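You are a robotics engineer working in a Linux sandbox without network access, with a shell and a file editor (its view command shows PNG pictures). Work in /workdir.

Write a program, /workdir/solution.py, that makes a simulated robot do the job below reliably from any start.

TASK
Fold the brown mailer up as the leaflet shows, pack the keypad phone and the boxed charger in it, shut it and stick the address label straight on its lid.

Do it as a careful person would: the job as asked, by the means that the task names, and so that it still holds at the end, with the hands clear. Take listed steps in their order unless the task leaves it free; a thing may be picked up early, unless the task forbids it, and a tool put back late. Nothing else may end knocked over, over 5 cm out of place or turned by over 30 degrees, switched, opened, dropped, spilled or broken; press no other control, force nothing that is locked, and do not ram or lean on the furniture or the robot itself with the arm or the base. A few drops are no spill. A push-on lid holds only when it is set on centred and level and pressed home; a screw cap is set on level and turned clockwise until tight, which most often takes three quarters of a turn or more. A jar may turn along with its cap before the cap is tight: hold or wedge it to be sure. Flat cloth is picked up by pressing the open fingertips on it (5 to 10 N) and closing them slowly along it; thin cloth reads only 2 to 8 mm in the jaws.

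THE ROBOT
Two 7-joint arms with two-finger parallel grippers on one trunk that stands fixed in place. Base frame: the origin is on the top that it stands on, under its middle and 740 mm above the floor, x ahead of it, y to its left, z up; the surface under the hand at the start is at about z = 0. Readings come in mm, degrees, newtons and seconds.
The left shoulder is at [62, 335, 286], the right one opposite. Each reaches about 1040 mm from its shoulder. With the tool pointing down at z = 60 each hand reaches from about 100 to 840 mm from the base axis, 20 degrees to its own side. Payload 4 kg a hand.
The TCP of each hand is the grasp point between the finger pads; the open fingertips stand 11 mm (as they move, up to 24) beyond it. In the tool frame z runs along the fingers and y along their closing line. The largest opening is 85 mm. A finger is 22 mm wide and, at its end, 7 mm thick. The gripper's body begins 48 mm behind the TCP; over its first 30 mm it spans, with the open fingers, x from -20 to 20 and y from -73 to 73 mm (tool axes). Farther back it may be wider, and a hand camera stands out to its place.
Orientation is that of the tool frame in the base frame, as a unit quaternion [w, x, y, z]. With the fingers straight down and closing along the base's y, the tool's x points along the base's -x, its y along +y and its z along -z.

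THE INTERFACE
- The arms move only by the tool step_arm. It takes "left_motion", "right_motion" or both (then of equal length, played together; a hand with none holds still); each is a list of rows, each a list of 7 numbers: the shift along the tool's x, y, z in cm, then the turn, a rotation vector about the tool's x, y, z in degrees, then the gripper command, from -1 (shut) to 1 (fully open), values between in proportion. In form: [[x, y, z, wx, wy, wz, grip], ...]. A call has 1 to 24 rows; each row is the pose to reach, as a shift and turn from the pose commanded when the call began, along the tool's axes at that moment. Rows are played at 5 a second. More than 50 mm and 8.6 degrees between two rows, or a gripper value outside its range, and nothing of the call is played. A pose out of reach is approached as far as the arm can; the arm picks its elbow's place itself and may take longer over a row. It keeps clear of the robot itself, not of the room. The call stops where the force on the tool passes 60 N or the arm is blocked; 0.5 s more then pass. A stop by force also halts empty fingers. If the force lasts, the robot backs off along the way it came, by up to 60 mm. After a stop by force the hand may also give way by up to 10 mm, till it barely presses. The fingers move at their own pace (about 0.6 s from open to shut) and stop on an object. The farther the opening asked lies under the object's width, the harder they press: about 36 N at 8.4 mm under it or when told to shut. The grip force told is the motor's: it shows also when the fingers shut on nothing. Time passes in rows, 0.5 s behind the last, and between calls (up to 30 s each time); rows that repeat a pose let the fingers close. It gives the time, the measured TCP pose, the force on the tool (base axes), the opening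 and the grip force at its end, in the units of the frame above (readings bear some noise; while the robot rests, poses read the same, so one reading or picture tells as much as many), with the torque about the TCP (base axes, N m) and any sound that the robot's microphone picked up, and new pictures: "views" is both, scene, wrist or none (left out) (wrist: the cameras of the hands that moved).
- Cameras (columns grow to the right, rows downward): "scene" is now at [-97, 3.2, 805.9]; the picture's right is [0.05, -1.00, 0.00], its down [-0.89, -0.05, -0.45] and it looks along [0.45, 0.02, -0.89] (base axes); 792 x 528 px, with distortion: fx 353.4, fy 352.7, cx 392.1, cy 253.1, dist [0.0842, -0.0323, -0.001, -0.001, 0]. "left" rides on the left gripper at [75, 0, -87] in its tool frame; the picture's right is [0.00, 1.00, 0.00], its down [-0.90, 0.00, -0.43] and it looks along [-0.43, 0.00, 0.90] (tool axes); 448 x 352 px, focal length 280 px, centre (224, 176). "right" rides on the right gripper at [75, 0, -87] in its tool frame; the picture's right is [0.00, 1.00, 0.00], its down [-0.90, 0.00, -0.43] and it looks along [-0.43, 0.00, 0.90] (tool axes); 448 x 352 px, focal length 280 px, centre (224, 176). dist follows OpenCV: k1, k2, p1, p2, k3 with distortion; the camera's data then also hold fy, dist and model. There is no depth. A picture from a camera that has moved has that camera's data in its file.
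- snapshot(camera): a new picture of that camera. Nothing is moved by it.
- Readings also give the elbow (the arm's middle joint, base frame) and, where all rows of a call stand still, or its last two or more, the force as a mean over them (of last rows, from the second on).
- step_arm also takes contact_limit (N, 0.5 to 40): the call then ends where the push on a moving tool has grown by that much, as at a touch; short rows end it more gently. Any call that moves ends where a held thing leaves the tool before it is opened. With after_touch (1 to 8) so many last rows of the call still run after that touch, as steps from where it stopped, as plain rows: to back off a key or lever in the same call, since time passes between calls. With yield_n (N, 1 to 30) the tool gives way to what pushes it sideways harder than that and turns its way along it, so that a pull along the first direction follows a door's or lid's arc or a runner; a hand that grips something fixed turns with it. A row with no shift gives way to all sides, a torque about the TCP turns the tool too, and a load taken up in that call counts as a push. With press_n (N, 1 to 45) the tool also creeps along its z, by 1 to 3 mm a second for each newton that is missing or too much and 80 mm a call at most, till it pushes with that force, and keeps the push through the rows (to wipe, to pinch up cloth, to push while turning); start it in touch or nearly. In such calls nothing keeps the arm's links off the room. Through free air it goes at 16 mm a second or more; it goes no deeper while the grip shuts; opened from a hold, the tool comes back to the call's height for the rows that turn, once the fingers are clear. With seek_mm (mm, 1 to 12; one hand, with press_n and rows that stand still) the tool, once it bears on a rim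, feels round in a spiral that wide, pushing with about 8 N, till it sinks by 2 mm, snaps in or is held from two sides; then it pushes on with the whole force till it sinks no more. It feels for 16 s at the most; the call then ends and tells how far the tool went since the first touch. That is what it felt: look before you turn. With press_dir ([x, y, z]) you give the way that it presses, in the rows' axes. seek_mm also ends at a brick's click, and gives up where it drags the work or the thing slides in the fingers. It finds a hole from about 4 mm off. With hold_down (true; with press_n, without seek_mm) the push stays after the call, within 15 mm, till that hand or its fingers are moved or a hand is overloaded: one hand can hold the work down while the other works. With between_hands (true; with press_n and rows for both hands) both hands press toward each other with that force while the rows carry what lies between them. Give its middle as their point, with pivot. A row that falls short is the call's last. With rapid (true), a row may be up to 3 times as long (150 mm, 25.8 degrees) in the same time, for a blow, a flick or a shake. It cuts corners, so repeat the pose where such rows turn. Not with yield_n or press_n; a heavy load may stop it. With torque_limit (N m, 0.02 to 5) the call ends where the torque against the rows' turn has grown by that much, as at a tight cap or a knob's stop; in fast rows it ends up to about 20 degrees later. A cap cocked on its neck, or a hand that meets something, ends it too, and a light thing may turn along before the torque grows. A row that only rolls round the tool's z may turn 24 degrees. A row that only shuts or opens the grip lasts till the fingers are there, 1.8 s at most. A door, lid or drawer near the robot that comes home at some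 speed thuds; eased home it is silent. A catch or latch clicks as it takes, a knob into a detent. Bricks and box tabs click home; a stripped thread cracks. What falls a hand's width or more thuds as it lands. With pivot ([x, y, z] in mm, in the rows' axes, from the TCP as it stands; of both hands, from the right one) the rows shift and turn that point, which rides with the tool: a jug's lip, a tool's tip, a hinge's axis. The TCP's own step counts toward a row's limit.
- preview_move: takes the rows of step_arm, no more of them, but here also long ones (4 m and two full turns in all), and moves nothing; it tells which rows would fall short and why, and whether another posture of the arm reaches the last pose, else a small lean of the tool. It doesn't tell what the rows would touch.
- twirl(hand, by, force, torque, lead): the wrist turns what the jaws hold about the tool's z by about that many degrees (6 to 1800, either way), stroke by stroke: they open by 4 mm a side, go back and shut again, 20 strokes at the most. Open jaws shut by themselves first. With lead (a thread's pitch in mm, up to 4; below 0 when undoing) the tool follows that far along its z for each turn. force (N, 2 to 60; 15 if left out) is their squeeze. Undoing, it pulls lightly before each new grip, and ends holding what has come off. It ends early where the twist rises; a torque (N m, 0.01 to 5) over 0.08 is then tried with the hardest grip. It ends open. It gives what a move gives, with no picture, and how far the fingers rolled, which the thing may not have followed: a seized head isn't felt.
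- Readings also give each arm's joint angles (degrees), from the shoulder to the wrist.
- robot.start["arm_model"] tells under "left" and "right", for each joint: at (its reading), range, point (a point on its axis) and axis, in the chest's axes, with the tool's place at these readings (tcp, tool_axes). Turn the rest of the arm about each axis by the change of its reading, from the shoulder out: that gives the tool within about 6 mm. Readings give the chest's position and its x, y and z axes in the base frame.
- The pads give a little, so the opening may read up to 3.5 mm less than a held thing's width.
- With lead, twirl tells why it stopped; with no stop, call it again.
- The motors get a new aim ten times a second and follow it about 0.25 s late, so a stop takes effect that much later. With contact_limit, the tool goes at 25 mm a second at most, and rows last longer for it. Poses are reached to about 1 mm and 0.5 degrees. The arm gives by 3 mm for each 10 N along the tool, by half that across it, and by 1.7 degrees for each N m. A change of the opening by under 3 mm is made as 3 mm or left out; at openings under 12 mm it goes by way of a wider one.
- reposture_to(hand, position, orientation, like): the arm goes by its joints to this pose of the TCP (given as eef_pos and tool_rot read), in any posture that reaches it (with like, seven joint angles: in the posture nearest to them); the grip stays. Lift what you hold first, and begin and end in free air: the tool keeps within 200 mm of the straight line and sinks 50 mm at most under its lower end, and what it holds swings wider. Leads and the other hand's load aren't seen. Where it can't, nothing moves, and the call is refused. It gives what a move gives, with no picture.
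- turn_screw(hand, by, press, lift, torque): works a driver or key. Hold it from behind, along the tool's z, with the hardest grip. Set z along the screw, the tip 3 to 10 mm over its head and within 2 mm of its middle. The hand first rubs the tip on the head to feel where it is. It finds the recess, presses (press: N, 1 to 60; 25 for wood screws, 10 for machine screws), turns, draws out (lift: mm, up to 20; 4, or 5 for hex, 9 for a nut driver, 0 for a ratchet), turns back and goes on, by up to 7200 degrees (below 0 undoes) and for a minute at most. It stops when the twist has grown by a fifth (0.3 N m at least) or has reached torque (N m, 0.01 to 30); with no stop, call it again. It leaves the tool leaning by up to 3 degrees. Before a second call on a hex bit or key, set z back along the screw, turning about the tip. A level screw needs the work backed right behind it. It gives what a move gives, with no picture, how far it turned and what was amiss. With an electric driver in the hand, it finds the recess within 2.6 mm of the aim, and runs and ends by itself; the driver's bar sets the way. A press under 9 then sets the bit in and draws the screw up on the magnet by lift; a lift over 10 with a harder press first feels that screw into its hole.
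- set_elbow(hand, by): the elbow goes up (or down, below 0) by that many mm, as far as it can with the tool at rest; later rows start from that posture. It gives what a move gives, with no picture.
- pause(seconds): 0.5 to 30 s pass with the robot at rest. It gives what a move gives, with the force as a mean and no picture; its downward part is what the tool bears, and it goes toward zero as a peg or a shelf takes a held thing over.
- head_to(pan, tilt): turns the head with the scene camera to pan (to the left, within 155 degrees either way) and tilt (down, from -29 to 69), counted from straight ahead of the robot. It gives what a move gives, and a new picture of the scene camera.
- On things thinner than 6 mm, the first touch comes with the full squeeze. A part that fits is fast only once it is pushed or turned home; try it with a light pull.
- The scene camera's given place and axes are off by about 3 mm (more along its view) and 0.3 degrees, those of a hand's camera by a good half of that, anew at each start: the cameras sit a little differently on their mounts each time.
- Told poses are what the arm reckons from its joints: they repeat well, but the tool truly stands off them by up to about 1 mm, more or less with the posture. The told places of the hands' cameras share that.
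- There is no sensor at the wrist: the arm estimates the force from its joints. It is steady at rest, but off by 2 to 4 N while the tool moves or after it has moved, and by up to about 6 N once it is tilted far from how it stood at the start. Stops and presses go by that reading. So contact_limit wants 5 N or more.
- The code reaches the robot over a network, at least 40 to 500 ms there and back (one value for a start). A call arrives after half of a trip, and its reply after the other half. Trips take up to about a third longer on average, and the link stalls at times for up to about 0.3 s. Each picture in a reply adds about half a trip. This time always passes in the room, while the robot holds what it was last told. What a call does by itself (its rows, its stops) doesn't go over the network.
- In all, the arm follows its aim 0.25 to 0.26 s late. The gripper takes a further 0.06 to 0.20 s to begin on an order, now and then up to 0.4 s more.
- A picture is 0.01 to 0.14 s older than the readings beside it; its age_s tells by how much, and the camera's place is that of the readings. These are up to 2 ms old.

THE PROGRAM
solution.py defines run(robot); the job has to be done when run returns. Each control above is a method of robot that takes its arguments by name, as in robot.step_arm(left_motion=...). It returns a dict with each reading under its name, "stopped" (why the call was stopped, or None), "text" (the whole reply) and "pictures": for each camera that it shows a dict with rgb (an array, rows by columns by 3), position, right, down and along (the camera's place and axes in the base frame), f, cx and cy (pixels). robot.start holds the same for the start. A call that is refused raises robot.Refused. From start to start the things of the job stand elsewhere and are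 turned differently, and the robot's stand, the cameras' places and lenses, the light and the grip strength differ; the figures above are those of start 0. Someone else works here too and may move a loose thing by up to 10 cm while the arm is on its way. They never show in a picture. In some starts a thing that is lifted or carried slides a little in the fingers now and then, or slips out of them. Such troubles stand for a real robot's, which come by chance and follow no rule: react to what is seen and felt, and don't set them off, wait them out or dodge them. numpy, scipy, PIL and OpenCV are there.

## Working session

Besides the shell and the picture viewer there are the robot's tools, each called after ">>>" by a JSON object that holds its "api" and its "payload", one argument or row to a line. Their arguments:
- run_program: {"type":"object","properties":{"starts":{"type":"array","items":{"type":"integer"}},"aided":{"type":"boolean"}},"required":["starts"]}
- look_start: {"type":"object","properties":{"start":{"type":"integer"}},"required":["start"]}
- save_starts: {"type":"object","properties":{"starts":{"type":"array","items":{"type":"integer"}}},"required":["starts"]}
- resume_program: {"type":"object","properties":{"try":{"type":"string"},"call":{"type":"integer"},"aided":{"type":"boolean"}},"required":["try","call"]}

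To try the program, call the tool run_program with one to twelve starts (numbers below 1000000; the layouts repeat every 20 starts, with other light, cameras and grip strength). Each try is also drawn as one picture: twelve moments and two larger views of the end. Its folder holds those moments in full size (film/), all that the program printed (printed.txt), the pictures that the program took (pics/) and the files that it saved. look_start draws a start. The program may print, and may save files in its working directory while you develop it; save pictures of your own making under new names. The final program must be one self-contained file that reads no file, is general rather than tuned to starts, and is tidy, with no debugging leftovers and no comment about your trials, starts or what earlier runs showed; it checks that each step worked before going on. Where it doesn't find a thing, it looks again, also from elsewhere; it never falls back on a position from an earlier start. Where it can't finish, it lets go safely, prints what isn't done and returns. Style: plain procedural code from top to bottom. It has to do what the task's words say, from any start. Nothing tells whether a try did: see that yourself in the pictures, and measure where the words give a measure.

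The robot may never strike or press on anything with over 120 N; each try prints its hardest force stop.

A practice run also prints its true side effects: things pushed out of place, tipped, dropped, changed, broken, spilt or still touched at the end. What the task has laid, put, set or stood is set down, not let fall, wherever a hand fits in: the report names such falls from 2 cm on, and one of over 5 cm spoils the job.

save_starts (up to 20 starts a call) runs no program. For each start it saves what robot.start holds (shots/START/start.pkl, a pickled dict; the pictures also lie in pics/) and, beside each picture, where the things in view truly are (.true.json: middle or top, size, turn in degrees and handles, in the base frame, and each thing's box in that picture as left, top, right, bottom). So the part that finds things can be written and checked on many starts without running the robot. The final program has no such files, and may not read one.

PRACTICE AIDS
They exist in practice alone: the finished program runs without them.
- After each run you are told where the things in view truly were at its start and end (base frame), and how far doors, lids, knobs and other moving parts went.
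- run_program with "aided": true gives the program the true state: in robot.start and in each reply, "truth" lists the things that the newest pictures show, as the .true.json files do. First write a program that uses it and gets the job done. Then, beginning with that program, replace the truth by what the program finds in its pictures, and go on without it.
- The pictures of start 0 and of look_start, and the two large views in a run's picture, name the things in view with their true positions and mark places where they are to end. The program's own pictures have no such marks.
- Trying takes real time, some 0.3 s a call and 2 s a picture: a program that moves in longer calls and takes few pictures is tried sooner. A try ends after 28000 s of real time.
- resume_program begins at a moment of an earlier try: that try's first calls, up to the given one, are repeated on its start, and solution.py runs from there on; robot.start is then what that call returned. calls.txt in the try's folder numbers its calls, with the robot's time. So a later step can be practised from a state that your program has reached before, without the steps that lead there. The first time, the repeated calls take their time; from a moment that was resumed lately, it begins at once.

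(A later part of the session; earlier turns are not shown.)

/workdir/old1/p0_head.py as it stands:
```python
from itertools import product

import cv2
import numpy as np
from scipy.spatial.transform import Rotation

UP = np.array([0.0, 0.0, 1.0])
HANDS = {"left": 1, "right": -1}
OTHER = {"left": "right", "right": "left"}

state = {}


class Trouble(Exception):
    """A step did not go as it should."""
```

```bash
cd /workdir && wc -l dev/*.py && cat dev/p0_head.py dev/p1_geom.py
```

```text
    63 dev/dbg.py
     1 dev/drv.py
    15 dev/e1.py
     6 dev/e10.py
    10 dev/e11.py
     6 dev/e12.py
    15 dev/e13.py
     6 dev/e14.py
     4 dev/e15.py
    12 dev/e16.py
    11 dev/e17.py
    15 dev/e18.py
    12 dev/e19.py
    11 dev/e2.py
    16 dev/e20.py
    17 dev/e21.py
    53 dev/e22.py
    38 dev/e23.py
    24 dev/e24.py
    24 dev/e25.py
     7 dev/e26.py
    20 dev/e3.py
     5 dev/e4.py
    27 dev/e5.py
    11 dev/e6.py
    11 dev/e7.py
    17 dev/e8.py
     6 dev/e9.py
    21 dev/fake.py
    54 dev/fold.py
    14 dev/kin.py
    26 dev/lay.py
   147 dev/lib.py
    93 dev/lib2.py
    20 dev/mont.py
    26 dev/p0_head.py
   204 dev/p1_geom.py
   198 dev/p2_move.py
   284 dev/p3_see.py
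   455 dev/p4_fold.py
   217 dev/p5_pack.py
   118 dev/p6_label.py
    96 dev/p7_run.py
     9 dev/rect.py
    10 dev/res.py
  2455 total
"""Fold a mailer from its flat blank, pack a phone and a charger in it, shut it and label it.

Lengths are in mm and angles in degrees. A pose is (position, rotation matrix, opening). A spot is (x, y, yaw) on
the table. In the mailer's frame u runs along its front wall and v toward its lid; a side is the sign of u.
"""
from itertools import permutations, product

import cv2
import numpy as np
from scipy.spatial.transform import Rotation

UP = np.array([0.0, 0.0, 1.0])
HANDS = {"left": 1, "right": -1}
OTHER = {"left": "right", "right": "left"}
SIZES = {"phone": (112, 47, 16), "charger": (74, 44, 24)}

state = {}


class Trouble(Exception):
    """A step did not go as it should."""


def check(condition, complaint):
    if not condition:
        raise Trouble(complaint)


# ------------------------------------------------------------------ geometry

def vec(*values):
    return np.array(values, float)


def unit(v):
    return np.asarray(v, float) / np.linalg.norm(v)


def cos_sin(degrees):
    return np.cos(np.radians(degrees)), np.sin(np.radians(degrees))


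def wrap(degrees, period=360):
    return (degrees + period / 2) % period - period / 2


def turn(axis, degrees):
    cross = np.cross(np.eye(3), unit(axis))
    c, s = cos_sin(degrees)
    return np.eye(3) + np.multiply.outer(s, cross) + np.multiply.outer(1 - c, cross @ cross)


def yawed(degrees):
    return turn(UP, degrees)


def angle_between(a, b):
    return np.degrees(Rotation.from_matrix(a.T @ b).magnitude())


def placed(spot, points):
    """Points given in the frame of a spot (x, y, yaw), in the base frame."""
    return np.asarray(points, float) @ yawed(spot[2]).T + [spot[0], spot[1], 0]


def within(spot, points):
    """Points given in the base frame, in the frame of a spot."""
    return (np.asarray(points, float) - [spot[0], spot[1], 0]) @ yawed(spot[2])


def grid(centre, extent, step):
    xs, ys = np.meshgrid(*(centre[i] + np.arange(-extent[i], extent[i] + 1.0, step) for i in (0, 1)))
    return np.c_[xs.ravel(), ys.ravel(), 0 * xs.ravel()]


def tool(camera, lean_u=0, lean_v=0):
    """Fingers down, the camera toward an azimuth, the hand's body leaned toward +u and +v."""
    lean = Rotation.from_rotvec(np.radians([-lean_v, lean_u, 0])).as_matrix()
    return lean @ yawed(camera) @ np.diag([1.0, -1.0, -1.0])


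def reach(width):
    """How far the fingertips stand beyond the TCP."""
    return np.sqrt(57.5 ** 2 - (width / 2 - 5.7) ** 2) - 33.3


def tips(point, R, width=0, y=0):
    """The pose that puts the fingertips' plane, at y along the closing line, on a point."""
    return np.asarray(point, float) - R @ vec(0, y, reach(width)), R, width


def on(spot, pose):
    return placed(spot, pose[0]), yawed(spot[2]) @ pose[1], pose[2]


def shifted(pose, by):
    return pose[0] + by, pose[1], pose[2]


def raised(pose, z):
    return shifted(pose, UP * max(0, z - pose[0][2]))


def opened(pose, width):
    return pose[0], pose[1], width


def swung(pose, point, axis, degrees):
    """A pose turned about an axis through a point."""
    T = turn(axis, degrees)
    return point + T @ (pose[0] - point), T @ pose[1], pose[2]


def blend(a, b, t):
    spin = Rotation.from_matrix(a[1].T @ b[1]).as_rotvec()
    return a[0] + (b[0] - a[0]) * t, a[1] @ Rotation.from_rotvec(spin * t).as_matrix(), a[2] + (b[2] - a[2]) * t


def stacked(poses, axis=0):
    return [np.expand_dims(np.array(part), axis) for part in zip(*poses)]


# ------------------------------------------------------- arms and obstacles

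SHOULDER = vec(60, 330, 286)
UPPER_ARM, FOREARM, HAND = 421, 314, 310
HAND_BALLS = np.array([[0, 0, 10, 12], [0, 0, -10, 16], [0, 16, -32, 20], [0, -16, -32, 20], [0, 42, -66, 26],
                       [0, -42, -66, 26], [0, 0, -100, 42], [0, 0, -150, 45], [0, 0, -200, 47], [0, 0, -255, 47],
                       [0, 0, -310, 55], [75, 0, -95, 28], [45, 0, -185, 38]], float)


def posture(hand, p, R):
    """Joint angles, elbow and wrist with the elbow straight up; p and R may be stacks of poses."""
    mirror = vec(1, HANDS[hand], 1)
    p, R = p * mirror, R * np.outer(mirror, mirror)
    span = p - R[..., 2] * HAND - SHOULDER
    length = np.clip(np.linalg.norm(span, axis=-1), 120, UPPER_ARM + FOREARM - 1)
    heading = np.degrees(np.arctan2(span[..., 1], span[..., 0]))
    bend = np.degrees(np.arccos((length ** 2 - UPPER_ARM ** 2 - FOREARM ** 2) / (2 * UPPER_ARM * FOREARM)))
    pitch = np.degrees(np.arctan2(np.hypot(span[..., 0], span[..., 1]), span[..., 2])
                       - np.arccos((UPPER_ARM ** 2 + length ** 2 - FOREARM ** 2) / (2 * UPPER_ARM * length)))
    W = np.swapaxes(yawed(heading) @ turn([0, 1, 0], pitch + bend), -1, -2) @ R @ yawed(180)
    wrist = np.degrees([np.arctan2(W[..., 1, 2], W[..., 0, 2]), np.arccos(np.clip(W[..., 2, 2], -1, 1)),
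                        np.arctan2(W[..., 2, 1], -W[..., 2, 0])])
    elbow = SHOULDER + (yawed(heading) @ turn([0, 1, 0], pitch))[..., 2] * UPPER_ARM
    return np.stack([-heading, pitch, 0 * pitch, bend, *wrist], -1), elbow * mirror, (SHOULDER + span) * mirror


def pose_of(hand, q):
    """The poses for stacked joint angles with the elbow straight up."""
    mirror = vec(1, HANDS[hand], 1)
    upper = yawed(-q[..., 0]) @ turn([0, 1, 0], q[..., 1])
    fore = upper @ turn([0, 1, 0], q[..., 3])
    R = fore @ yawed(q[..., 4]) @ turn([0, 1, 0], q[..., 5]) @ yawed(q[..., 6] + 180)
    p = SHOULDER + upper[..., 2] * UPPER_ARM + fore[..., 2] * FOREARM + R[..., 2] * HAND
    return p * mirror, R * np.outer(mirror, mirror)


def body(hand, pose):
    """Balls (centres, radii) that cover an arm, and its margin to the joints' ends in about mm."""
    p, R = pose[:2]
    q, elbow, wrist = posture(hand, p, R)
    shoulder = SHOULDER * [1, HANDS[hand], 1]
    links = [shoulder + (elbow - shoulder) * t for t in (0.4, 0.6, 0.8, 1)]
    links += [elbow + (wrist - elbow) * t for t in (0.2, 0.4, 0.6, 0.8)]
    balls = p[..., None, :] + HAND_BALLS[:, :3] @ np.swapaxes(R, -1, -2)
    margin = np.min([6 * (144 - q[..., 3]), 724 - np.linalg.norm(wrist - shoulder, axis=-1), 3 * (q[..., 5] - 5),
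                     3 * (114 - q[..., 5]), 2 * (150 - abs(q[..., 4])), 3 * (165 - abs(q[..., 6]))], axis=0)
    return np.concatenate([balls, np.stack(links, -2)], -2), np.r_[HAND_BALLS[:, 3], [52] * 8], margin


def solid(spot, planes):
    """A convex obstacle from planes (nx, ny, nz, offset) given in the frame of a spot."""
    planes = np.array(planes, float)
    normals = planes[:, :3] @ yawed(spot[2]).T
    return normals, planes[:, 3] + normals @ vec(spot[0], spot[1], 0)


def block(spot, size):
    a, b = size[0] / 2, size[1] / 2
    return solid(spot, [[1, 0, 0, a], [-1, 0, 0, a], [0, 1, 0, b], [0, -1, 0, b], [0, 0, 1, size[2]]])


def distance(points, solids):
    gaps = [(points @ normals.T - offsets).max(-1) for normals, offsets in solids]
    return np.min(gaps, axis=0) if gaps else np.full(points.shape[:-1], 1e3)


def walls(mat):
    """The two walls and the leaflet in their corner, from the spot of the green mat."""
    return [solid(mat, [[-1, 0, 0, -315]]), solid(mat, [[0, -1, 0, -610]]),
            solid(mat, [[-0.94, 0, 0.34, -85], [0, -1, 0, -120], [0, 0, 1, 270]])]


def furniture(feeder=True):
    """What must not be touched: the walls, the leaflet, the robot's own stand and the label's feeder."""
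    solids = state["walls"] + [block((-10, 0, 0), (110, 90, 900))]
    solids += [block((60, 330 * side, 0), (96, 96, 200)) for side in (1, -1)]
    if feeder and "label" in state:
        solids.append(block((*placed(state["label"], [0, 25, 0])[:2], state["label"][2]), (122, 144, 78)))
    return solids


def loose():
    """The names of the things that lie on the table, waiting to be packed."""
    return [name for name in SIZES if name in state and name not in state["packed"]]


def loose_solids(but=None):
    return [block(state[name], SIZES[name]) for name in loose() if name != but]


def clearance(poses, solids, only=None, joints=True):
    """The least room that arms in these poses have: to the solids, to each other and in their joints."""
    arms = [body(hand, pose) for hand, pose in poses.items()]
    gaps = [np.minimum(np.where(joints, margin, 1e3), (distance(centres, solids) - radii).min(-1))
            for hand, (centres, radii, margin) in zip(poses, arms) if only in (None, hand)]
    if len(arms) == 2:
        (a, ra, _), (b, rb, _) = arms
        gaps.append((np.linalg.norm(a[..., :, None, :] - b[..., None, :, :], axis=-1) - ra[:, None] - rb).min((-1, -2)))
    return np.min(np.broadcast_arrays(*gaps), axis=0)


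def room_at(origins, yaw, outline, stances, solids):
    """The least room for an outline and for the hands' stances in its frame, at each of many origins."""
    turning = yawed(yaw)
    gaps = [distance(origins[:, None] + outline @ turning.T, solids).min(1)]
    for stance in stances:
        gaps.append(clearance({hand: (origins + turning @ pose[0], turning @ pose[1]) for hand, pose in stance.items()}, solids))
    return np.min(gaps, axis=0)
```

```bash
cd /workdir && cat dev/p2_move.py
```

```text
# -------------------------------------------------------------------- motion

def call(control, **arguments):
    try:
        reply = getattr(state["robot"], control)(**arguments)
    except state["robot"].Refused as refusal:
        raise Trouble(str(refusal))
    if "left_eef_pos" in reply:
        state["reading"] = reply
    state["clicks"] += reply["text"].count("click")
    return reply


def pause(seconds):
    call("pause", seconds=seconds)


def measured(hand):
    w, x, y, z = state["reading"][hand + "_tool_rot"]
    return vec(*state["reading"][hand + "_eef_pos"]), Rotation.from_quat([x, y, z, w]).as_matrix()


def force(hand):
    return vec(*state["reading"][hand + "_force"])


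def width(hand):
    return state["reading"][hand + "_width"]


def aim(hand):
    """The pose and opening that the hand was last told."""
    return state["aim"][hand]


def row(start, pose):
    shift = start[1].T @ (pose[0] - start[0]) / 10
    spin = np.degrees(Rotation.from_matrix(start[1].T @ pose[1]).as_rotvec())
    return [*map(float, shift), *map(float, spin), float(np.clip(pose[2] / 42.5 - 1, -1, 1))]


def move(ways, mm=45, degrees=8, may_stop=False, **options):
    """Take each hand through its list of poses, in step with the other. Tells whether a touch stopped it."""
    paths = {hand: [aim(hand)] for hand in ways}
    for k in range(max(map(len, ways.values()))):
        legs = {hand: (paths[hand][-1], way[min(k, len(way) - 1)]) for hand, way in ways.items()}
        count = max(max(np.linalg.norm(b[0] - a[0]) / mm, angle_between(a[1], b[1]) / degrees) for a, b in legs.values())
        count = max(1, int(np.ceil(count - 1e-6)))
        for hand, (a, b) in legs.items():
            paths[hand] += [blend(a, b, (i + 1) / count) for i in range(count)]
    for first in range(1, max(map(len, paths.values())), 24):
        parts = {hand: path[first:first + 24] for hand, path in paths.items()}
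        reply = call("step_arm", **{hand + "_motion": [row(aim(hand), pose) for pose in part]
                                    for hand, part in parts.items()}, **options)
        stopped = reply["stopped"] or ("a pose was out of reach" if "out of reach" in reply["text"] else "")
        for hand, part in parts.items():
            state["aim"][hand] = (*measured(hand), part[-1][2]) if stopped else part[-1]
        if stopped and "left the tool" in reply["text"] and not state["load"]:
            done = first + int(reply["text"].split("stopped in row ")[1].split()[0]) - 1
            return move({hand: path[done:] for hand, path in paths.items()}, mm, degrees, may_stop, **options)
        if stopped:
            check(may_stop, stopped)
            return True
    return False


def fly(ways):
    move(ways, mm=75, degrees=12, rapid=True)


def swing(hand, pose):
    """Go by the joints to a pose, with the elbow up."""
    x, y, z, w = map(float, Rotation.from_matrix(pose[1]).as_quat())
    reply = call("reposture_to", hand=hand, position=[float(v) for v in pose[0]], orientation=[w, x, y, z],
                 like=[float(v) for v in posture(hand, *pose[:2])[0]])
    state["aim"][hand] = (*(measured(hand) if reply["stopped"] else pose[:2]), aim(hand)[2])
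    check(not reply["stopped"], reply["stopped"])


def ceiling():
    """The height at which the hands pass over the mailer and the feeder, with what they carry."""
    hanging = {"phone": 15, "charger": 15, "label": 60}.get(state["load"], 0)
    return max(80, mailer((0, 0, 0), state["folds"])[..., 2].max()) + 25 + hanging


def high(pose):
    lowest = ((pose[0] + HAND_BALLS[:, :3] @ pose[1].T)[:, 2] - HAND_BALLS[:, 3]).min()
    return shifted(pose, UP * max(0, ceiling() - lowest))


def azimuth(pose):
    """The side of the hand on which its camera stands."""
    return np.degrees(np.arctan2(pose[1][1, 0], pose[1][0, 0]))


def rolls_far(a, b):
    return abs(np.degrees(Rotation.from_matrix(a[1].T @ b[1]).as_rotvec()[2])) > 35


def passed(hand, a, b):
    """The poses between two others: by the joints where the tool rolls far, else in a straight line."""
    if rolls_far(a, b):
        return list(zip(*pose_of(hand, np.linspace(posture(hand, *a[:2])[0], posture(hand, *b[:2])[0], 14)[1:]), [0] * 13))
    return [blend(a, b, t) for t in np.linspace(0, 1, 10)[1:]]


def route(hand, start, goal, other):
    """The room on the best way from one high pose to another past the other hand, and that way."""
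    def room(way):
        legs = [(passed(hand, a, b), not rolls_far(a, b)) for a, b in zip([start] + way, way)]
        return min(enough, *[clearance({hand: stacked(poses), OTHER[hand]: other}, solids, hand, straight).min()
                             for poses, straight in legs], clearance({hand: way[0]}, []))

    solids = furniture() + [solid((0, 0, 0), [[0, 0, 1, ceiling() - 45]])]
    enough = min(25, clearance({hand: goal, OTHER[hand]: other}, solids, hand) - 2,
                 clearance({hand: start, OTHER[hand]: other}, solids, hand, False) - 2)
    if room([goal]) >= enough:
        return enough, [goal]
    middle = blend(start, goal, 0.5)
    vias = [high((point + UP * z, tool(camera), start[2])) for point in grid((340, 200 * HANDS[hand]), (110, 240), 110)
            for z in (230, 340) for camera in (azimuth(start), azimuth(goal), 0)]
    vias += [shifted(pose, UP * z) for z in (0, 70, 150) for pose in (middle, (goal[0], *start[1:]), (start[0], *goal[1:]))]
    via = max(vias, key=lambda via: room([via, goal]) - np.linalg.norm(via[0] - middle[0]) / 60
              - (angle_between(start[1], via[1]) + angle_between(via[1], goal[1])) / 60)
    return max(((room(way), way) for way in ([goal], [via, goal])), key=lambda option: option[0])


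def cross(hand, way):
    for pose in way:
        if rolls_far(aim(hand), pose):
            swing(hand, pose)
        else:
            fly({hand: [opened(pose, aim(hand)[2])]})
            if np.linalg.norm(posture(hand, *pose[:2])[1] - state["reading"][hand + "_elbow"]) > 70:
                swing(hand, pose)


def routes(goals):
    """The order in which the hands best cross to their goals, as (room, hand, way) for each."""
    def in_order(order):
        poses, plan = {hand: aim(hand) for hand in HANDS}, []
        for hand in order:
            room, way = route(hand, poses[hand], high(goals[hand]), poses[OTHER[hand]])
            plan.append((room, hand, way))
            poses[hand] = way[-1]
        return plan

    return max(map(in_order, permutations(goals)), key=lambda plan: min(room - 2 * len(way) for room, _, way in plan))


def fly_if_apart(goals):
    ways = {hand: [goal] for hand, goal in goals.items()
            if np.linalg.norm(goal[0] - aim(hand)[0]) + angle_between(goal[1], aim(hand)[1]) + abs(goal[2] - aim(hand)[2]) > 1}
    if ways:
        fly(ways)


def travel(goals):
    """Lift the hands, take them across one after the other and come down on the goals."""
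    fly_if_apart({hand: high(aim(hand)) for hand in goals})
    plan = routes(goals)
    if len(plan) == 2 and min(plan)[0] < 5:
        make_way(plan[0][1], [goals[plan[0][1]]])
        plan = routes(goals)
    check(min(plan)[0] > -25, "there is no clear way for the arm")
    for _, hand, way in plan:
        if np.linalg.norm(way[-1][0] - aim(hand)[0]) + angle_between(way[-1][1], aim(hand)[1]) > 1:
            cross(hand, way)
    fly_if_apart(goals)


def perch(hand, near, busy=()):
    """A high waiting pose near a point, clear of the furniture, of the other hand and of its poses to come."""
    places = [(point + UP * z, tool(camera), 0) for point in grid(near, (180, 180), 45) for z in (255, 330)
              for camera in (0, azimuth(aim(hand)))]
    room = clearance({hand: stacked(places), OTHER[hand]: stacked([aim(OTHER[hand]), *busy], 1)}, furniture(), only=hand)
    cost = [np.linalg.norm(p - [*near, 255]) / 8 + (angle_between(R, tool(0)) + angle_between(R, aim(hand)[1]) / 2) / 30
            for p, R, _ in places]
    return high(places[np.argmax(np.minimum(room.min(0), 50) - cost)])


def make_way(hand, poses):
    """Take the other hand out of the way of this one's poses to come, unless it is well clear of them."""
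    other = OTHER[hand]
    busy = [*poses, *map(high, poses), *passed(hand, high(aim(hand)), high(poses[0]))]
    fly_if_apart({other: high(aim(other))})
    if clearance({other: aim(other), hand: stacked(busy)}, [], only=other).min() < 35:
        travel({other: perch(other, (330, 340 * HANDS[other]), busy)})


def rest():
    """Bring both hands to where their cameras overlook the work."""
    goals = {}
    for hand, side in HANDS.items():
        goals[hand] = perch(hand, (370, 225 * side), list(goals.values()))
    travel(goals)
```

```bash
cd /workdir && cat dev/p3_see.py
```

```text
# -------------------------------------------------------------------- seeing

def robot_balls():
    """Balls (x, y, z, radius) that cover the robot as it stands, with its fingers as they are."""
    balls = [(-10, 0, z, 42) for z in range(0, 200, 40)]
    for hand, side in HANDS.items():
        (p, R), half = measured(hand), width(hand) / 2
        fingers = [(0, s * (half + out), reach(2 * half) - back, r) for s in (1, -1)
                   for out, back, r in ((3, 6, 14), (4, 20, 15), (8, 35, 17), (17, 50, 21), (24, 66, 24))]
        balls += [(*(p + R @ ball[:3]), ball[3]) for ball in np.r_[fingers, HAND_BALLS[4:] * [1, 1, 1, 1.15]]]
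        joints = [SHOULDER * [1, side, 0], SHOULDER * [1, side, 1], vec(*state["reading"][hand + "_elbow"]), p - R[:, 2] * HAND]
        balls += [(*point, 64) for a, b in zip(joints, joints[1:]) for point in np.linspace(a, b, 9)]
    return np.array(balls)


def white_balance(picture):
    """The colour of grey things in a camera's pictures, as logarithms."""
    colours = np.log(picture["rgb"][picture["rgb"].max(2) > 70] + 4.0)
    colours, grey = colours - colours[:, 1:2], vec(-0.01, 0, -0.1)
    for _ in range(3):
        grey = np.median(colours[np.linalg.norm(colours - grey, axis=1) < 0.16], axis=0)
    return grey


def view_of(camera, picture, mask_robot=True):
    """A picture without distortion, as maps of tints that are NaN where the robot hides the room."""
    f, centre, rgb = picture["f"], vec(picture["cx"], picture["cy"]) - 0.5, picture["rgb"].astype(np.float32)
    lens = [np.array([[f, 0, centre[0]], [0, fy, centre[1]], [0, 0, 1]]) for fy in (picture.get("fy", f), f)]
    rgb = cv2.GaussianBlur(cv2.undistort(rgb, lens[0], vec(*picture.get("dist", [0] * 5)), None, lens[1]), (0, 0), 0.7)
    axes = np.array([picture["right"], picture["down"], picture["along"]], float).T
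    place = picture["position"] + axes @ state["mount"][camera]
    hidden = rgb.max(2) < 12
    if mask_robot:
        rays = np.dstack([*(np.mgrid[:rgb.shape[0], :rgb.shape[1]][::-1, ::2, ::2] - centre[:, None, None]),
                          np.full(hidden[::2, ::2].shape, f)]) @ axes.T
        balls = robot_balls() - [*place, 0]
        tangents = (balls[:, :3] ** 2).sum(1) - balls[:, 3] ** 2
        cones = balls[tangents > 0, :3] / np.sqrt(tangents[tangents > 0, None])
        hidden |= np.kron((rays @ cones.T).max(2) > np.linalg.norm(rays, axis=2), np.ones((2, 2), bool))
    red, green, blue = np.moveaxis(np.log(rgb + 4) - state["grey"][camera], 2, 0)
    tints = {"brown": np.clip((red - blue - 0.26) / 0.24, -0.75, 0.25), "green": (green - red) / 0.4,
             "mat": np.clip((green - red) / 0.2 - 0.8, -0.4, 1.2) * (red - blue < 0.2), "white": blue / 0.3, "dark": -green / 0.5}
    return {"place": place, "axes": axes, "f": f, "centre": centre, "camera": camera,
            **{name: np.where(hidden, np.nan, tint).astype(np.float32) for name, tint in tints.items()}}


def look(*cameras):
    return [view_of(camera, call("snapshot", camera=camera)["pictures"][camera]) for camera in cameras]


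def pixels(view, points):
    local = (points - view["place"]) @ view["axes"]
    return view["centre"] + view["f"] * local[..., :2] / np.where(local[..., 2:] > 15, local[..., 2:], np.nan)


def sample(image, at):
    """An image's values at a table of pixels; NaN outside it."""
    return cv2.remap(image, np.nan_to_num(at, nan=-9).astype(np.float32), None, cv2.INTER_LINEAR, borderValue=np.nan)


def silhouette(view, parts):
    """The mask that convex parts cover in a view, and their outlines as pairs of point numbers."""
    mask, edges = np.zeros(view["dark"].shape, np.float32), [np.zeros((0, 2), int)]
    for k, part in enumerate(pixels(view, parts).astype(np.float32)):
        ahead = np.flatnonzero(~np.isnan(part[:, 0]))
        if len(ahead) > 2:
            ring = ahead[cv2.convexHull(part[ahead], returnPoints=False)[:, 0]]
            cv2.fillConvexPoly(mask, np.int32(part[ring] * 16), 1, shift=4)
            edges.append(k * len(part) + np.c_[ring, np.roll(ring, -1)])
    return mask, np.concatenate(edges)


def edge_gaps(view, tint, shapes, mm):
    """Along the outline of the first shape: how far out the edge of a tint lies (NaN where there is none within
    mm), and how far out the outline of each other shape lies. Both are in mm at the shape's distance."""
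    mask, edges = silhouette(view, shapes[0])
    ends = pixels(view, shapes.reshape(len(shapes), -1, 3))[:, edges]
    along = ends[0, :, 1] - ends[0, :, 0]
    lengths = np.hypot(*along.T)
    stations = np.arange(2.5, lengths.sum(), 5)
    edge = np.searchsorted(lengths.cumsum(), stations)
    share = ((lengths.cumsum()[edge] - stations) / lengths[edge])[:, None]
    points, normals = ends[:, edge, 0] * share + ends[:, edge, 1] * (1 - share), along[edge, ::-1] * [1, -1] / lengths[edge, None]
    if not len(edge):
        return np.zeros(0), np.zeros((0, len(shapes) - 1))

    def across(image, steps):
        return sample(image, points[0, :, None] + normals[:, None] * np.asarray(steps)[:, None])

    scale = view["f"] / np.linalg.norm(shapes[0][0].mean(0) - view["place"])
    steps = np.arange(-1 - round(max(3, mm * scale)), 2 + round(max(3, mm * scale)))
    drop = across(view[tint], steps - 1.5) - across(view[tint], steps + 1.5)
    shown = (across(mask, [1.8, 4]).sum(1) < 0.5) & ~np.isnan(across(view[tint], [-4, 0, 4]).sum(1))
    peaks = (drop[:, 1:-1] >= drop[:, :-2]) & (drop[:, 1:-1] > drop[:, 2:]) & (drop[:, 1:-1] > 0.3)
    best = np.where(peaks, np.minimum(drop[:, 1:-1], 0.9) * (1 - 0.6 * abs(steps[1:-1]) / steps[-1]), 0).argmax(1)
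    a, b, c = (drop[np.arange(len(best)), best + i] for i in range(3))
    gaps = np.where(peaks.any(1), steps[best + 1] + 0.5 * (c - a) / np.maximum(2 * b - a - c, 1e-6), np.nan)
    return gaps[shown] / scale, ((points[1:] - points[0]) * normals).sum(2).T[shown] / scale


def fit(shape, guess, spread, views, tint, ranges=(12, 8, 4, 2.5, 2.5)):
    """Adjust a shape's values till its outline lies on the edges of a tint. Also tells, for each view, at how
    many points the outline met an edge and at how many it did not."""
    values, prior = vec(*guess), np.diag(vec(*spread) ** -2)
    for mm in ranges:
        shapes = np.array([shape(values + nudge) for nudge in np.eye(len(values) + 1)[:, 1:] / 100])
        normal, pull, matches = prior.copy(), prior @ (guess - values), []
        for view in views:
            gaps, slopes = edge_gaps(view, tint, shapes, mm)
            found = ~np.isnan(gaps + slopes.sum(1))
            weights = (0.01 if view["camera"] == "scene" else 0.1) / (1 + (1.5 * gaps[found] / mm) ** 2) ** 2
            normal += 1e4 * slopes[found].T * weights @ slopes[found]
            pull += 1e2 * slopes[found].T * weights @ gaps[found]
            matches.append((found.sum(), (~found).sum()))
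        values += np.linalg.solve(normal, pull)
    return values, np.array(matches)


def prism(corners, low, high):
    """Points round the foot and the top of a convex polygon; as many for every polygon."""
    ring = np.array([*corners, corners[0]], float)
    stations = np.sort(np.r_[:len(corners), np.linspace(0, len(corners), 26 - len(corners))[1:-1]])
    x, y = (np.interp(stations, range(len(ring)), ring[:, i]) for i in (0, 1))
    return np.concatenate([np.c_[x, y, 0 * x + z] for z in (low, high)])


def oblong(x0, x1, y0, y1):
    return [(x0, y0), (x1, y0), (x1, y1), (x0, y1)]


def aim_camera(hand, picture):
    """Find how a hand's camera sits on its mount, from where it shows the dark faces of the open finger pads."""
    (p, R), half = measured(hand), width(hand) / 2
    face = vec((12.7, -38), (12.7, -4.6), (11.4, -1.8), (8.5, -0.6), (-6.1, -0.6), (-9, -1.8), (-10.3, -4.6), (-10.3, -38))
    pads = p + np.array([prism(face + [0, reach(2 * half)], y, y)[:, [0, 2, 1]] for y in (half, -half)]) @ R.T
    view = view_of(hand, picture, mask_robot=False)
    state["mount"][hand] = fit(lambda off: pads - view["axes"] @ off, (0, 0, 0), (1.5, 1.5, 2), [view], "dark", (5, 5, 3, 2))[0]


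def panels():
    """The blank's panels, each with the panel that it hangs on, its crease (point, way out) and its outline."""
    table = {"base": (None, None, None, oblong(-98.2, 98.2, -54, 54)),
             "front wall": ("base", (0, -54), (0, -1), oblong(-94.8, 94.8, -54, -117)),
             "back wall": ("base", (0, 54), (0, 1), oblong(-94.8, 94.8, 54, 117)),
             "lid": ("back wall", (0, 117), (0, 1), oblong(-87.3, 87.3, 117, 221.4)),
             "flap": ("lid", (0, 221.4), (0, 1), [(82.5, 221.4), (82.5, 262), (77, 273.5), (65, 279),
                                                 (-65, 279), (-77, 273.5), (-82.5, 262), (-82.5, 221.4)])}
    ear = vec((94.8, 57), (144, 57), (144, 98), (120, 113), (94.8, 115))
    wing = vec((87.3, 119), (97, 120), (117, 129), (130, 144), (141, 163), (141, 196), (87.3, 215))
    for side in (1, -1):
        for name, parent, outline in (("front ear", "front wall", ear * [1, -1]), ("back ear", "back wall", ear),
                                      ("wing", "lid", wing), ("outer", "base", oblong(98.2, 161.3, -55.5, 55.5)),
                                      ("top", ("outer", side), oblong(161.3, 168.2, -55.5, 55.5)),
                                      ("inner", ("top", side), oblong(168.2, 228.5, -51, 51))):
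            outline = vec(*outline) * [side, 1]
            table[name, side] = (parent, outline[0], (side, 0), outline)
    return {name: (parent, hinge, out, prism(outline, 0, 3)) for name, (parent, hinge, out, outline) in table.items()}


PANELS = panels()


def mailer(spot, folds):
    """The panels' points with the mailer at a spot and its creases folded by these angles."""
    frames = {"base": (yawed(spot[2]), vec(spot[0], spot[1], 0))}
    for name, (parent, hinge, out, _) in list(PANELS.items())[1:]:
        (R, p), hinge, bend = frames[parent], vec(*hinge, 1.5), turn([out[1], -out[0], 0], folds.get(name, 0))
        frames[name] = R @ bend, p + R @ (hinge - bend @ hinge)
    return np.array([PANELS[name][3] @ R.T + p for name, (R, p) in frames.items()])


def search(marks, views, origins, step, yaws):
    """The score, above 0 where it shows, and the spot of the best match for a pattern of marks.

    A mark is a tint with a row of points that have it and, mostly, a row of neighbours that have it less."""
    def best(origins, yaw):
        score = 0
        for view, (tint, *rows) in product(views, marks):
            values = [sample(view[tint], pixels(view, origins[:, None] + row @ yawed(yaw).T)) for row in rows]
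            score += np.nan_to_num(np.clip(values[0] - values[1] - 0.5, -1, 0.5) if rows[1:] else values[0]).mean(1)
        return score.max() / len(marks), (*origins[score.argmax(), :2], yaw)

    leads = sorted(best(origins, yaw) for yaw in yaws)[-10:]
    return max(best(grid(spot, (step, step), step / 3), spot[2] + yaws.step * share)
               for _, spot in leads for share in (-0.4, -0.2, 0, 0.2, 0.4))


def rim(tint, x0, x1, y0, y1, z, gap, sides=range(4)):
    """The mark for the sides of an oblong that has a tint."""
    rows = [vec(*oblong(x0 + g, x1 - g, y0 + g, y1 - g)) for g in (gap, -gap)]
    return (tint, *(np.array([(*(row[i] + (row[(i + 1) % 4] - row[i]) * t), z) for i in sides for t in (0.2, 0.4, 0.6, 0.8)])
                    for row in rows))


PHONE = [(56, 16), (49, 23.5), (-49, 23.5), (-56, 16), (-56, -16), (-49, -23.5), (49, -23.5), (56, -16)]
FEEDER_TOP, LID_TOP = 75, 64
LOOKS = {"mat": ("green", prism(oblong(-220, 220, -234, 234), 0, 0), 18, range(0, 180, 4)),
         "label": ("white", prism(oblong(-55, 55, -46, 46), FEEDER_TOP, FEEDER_TOP), 6, range(0, 360, 8)),
         "stuck label": ("white", prism(oblong(-55, 55, -46, 46), LID_TOP, LID_TOP), 6, range(0, 180, 6)),
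         "phone": ("dark", prism(PHONE, 3, 16), 8, range(0, 180, 10)),
         "charger": ("white", prism(oblong(-37, 37, -22, 10.5), 24, 24), 6, range(0, 360, 10))}
MARKS = {"mat": [rim("green", -220, 220, -234, 234, 0, 18), ("mat", grid((0, 0), (207, 216), 46))],
         "label": [rim("white", -55, 55, -46, 46, FEEDER_TOP, 5), rim("dark", -60, 60, 46, 96, FEEDER_TOP, 9)],
         "stuck label": [rim("white", -55, 55, -46, 46, LID_TOP, 4)],
         "phone": [rim("dark", -58, 58, -26, 26, 12, 10)],
         "charger": [rim("white", -37, 37, -22, 10.5, 24, 6), rim("green", -37, 37, 10.5, 22, 24, 5.5, [0])]}


def find(name, views, centre, extent, solids=()):
    """The spot of a thing within an extent round a centre and outside some solids, or None."""
    tint, points, step, yaws = LOOKS[name]
    origins = grid(centre, extent, step)
    score, spot = search(MARKS[name], views, origins[distance(origins, solids) > 0], step, yaws)
    spot, matches = fit(lambda v: placed(v, points)[None], spot, (20, 20, 20), views, tint, (6, 4, 3, 2.5))
    return tuple(spot) if convincing(name, score, matches) else None


def convincing(name, score, matches):
    found, missed = matches.sum(0)
    return score > 0.2 and found > max(20, 2 * missed)


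def seek(name, centre, extent):
    """Look for a thing from where the hands are, then from one place after another over the table."""
    places = sorted(grid((340, 80), (100, 500), 200)[:, :2], key=lambda place: np.linalg.norm(place - centre))
    for place in [None] + places[:8]:
        if place is not None:
            hand = "left" if place[1] > 0 else "right"
            make_way(hand, [(vec(*place, 255), tool(0), 0)])
            travel({hand: perch(hand, place)})
        spot = find(name, look(*HANDS, "scene"), centre, extent, furniture(feeder=name != "label"))
        if spot:
            state[name] = spot
            return
    raise Trouble(f"the {name} was not found")


def brown_vote(views, more, less=None):
    """How far, from -1 to 1, the brown in the pictures bears out one shape against another or against none."""
    votes = []
    for view in views:
        mask = silhouette(view, more)[0]
        weights = 2 * mask - cv2.dilate(mask, np.ones((15, 15))) if less is None else mask - silhouette(view, less)[0]
        votes.append((weights * np.sign(view["brown"] + 0.25))[weights != 0])
    votes = np.concatenate(votes)
    return np.nansum(votes) / max(300, np.count_nonzero(~np.isnan(votes)))


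def fit_mailer(views, spread=(5, 5, 2)):
    """Bring the mailer's spot and the angles of its folded creases up to date, with a fold that has just set."""
    folds, hoped = state["folds"], {**state["folds"], **state["pending"]}
    if state["pending"] and brown_vote(views, mailer(state["box"], hoped), mailer(state["box"], folds)) > 0.1:
        folds, state["folds"], state["pending"] = hoped, hoped, {}
    values, matches = fit(lambda v: mailer(v[:3], dict(zip(folds, v[3:]))), (*state["box"], *folds.values()),
                          (*spread, *[5] * len(folds)), views, "brown")
    spot, folds = tuple(values[:3]), dict(zip(folds, values[3:]))
    check(agrees(views, mailer(spot, folds), matches), "the mailer is not where it was")
    state.update(box=spot, folds=folds)
    parts, scene = mailer(spot, folds), views[-1]
    state["mount"]["scene"] += fit(lambda off: parts - scene["axes"] @ off, (0, 0, 0), (8, 8, 8), [scene], "brown")[0]


def agrees(views, parts, matches):
    found, missed = matches.sum(0)
    return found > max(30, 1.2 * missed) and brown_vote(views, parts) > 0.5


def locate(*hands):
    fit_mailer(look(*hands, "scene"))


def confirm(*hands):
    """Make sure that the pending fold has set."""
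    locate(*hands)
    check(not state["pending"], f"the fold did not set: {[*state['pending']]}")


def search_mailer(views):
    parts = [part for name, part in zip(PANELS, mailer((0, 0, 0), state["folds"])) if name[0] != "top"]
    points = np.concatenate([0.35 * part.mean(0) + 0.65 * part[:24:4] for part in parts])
    state["box"] = search([("brown", points)], views, grid((350, 60), (250, 390), 12), 12, range(0, 360, 6))[1]
    fit_mailer(views, (20, 20, 10))
```

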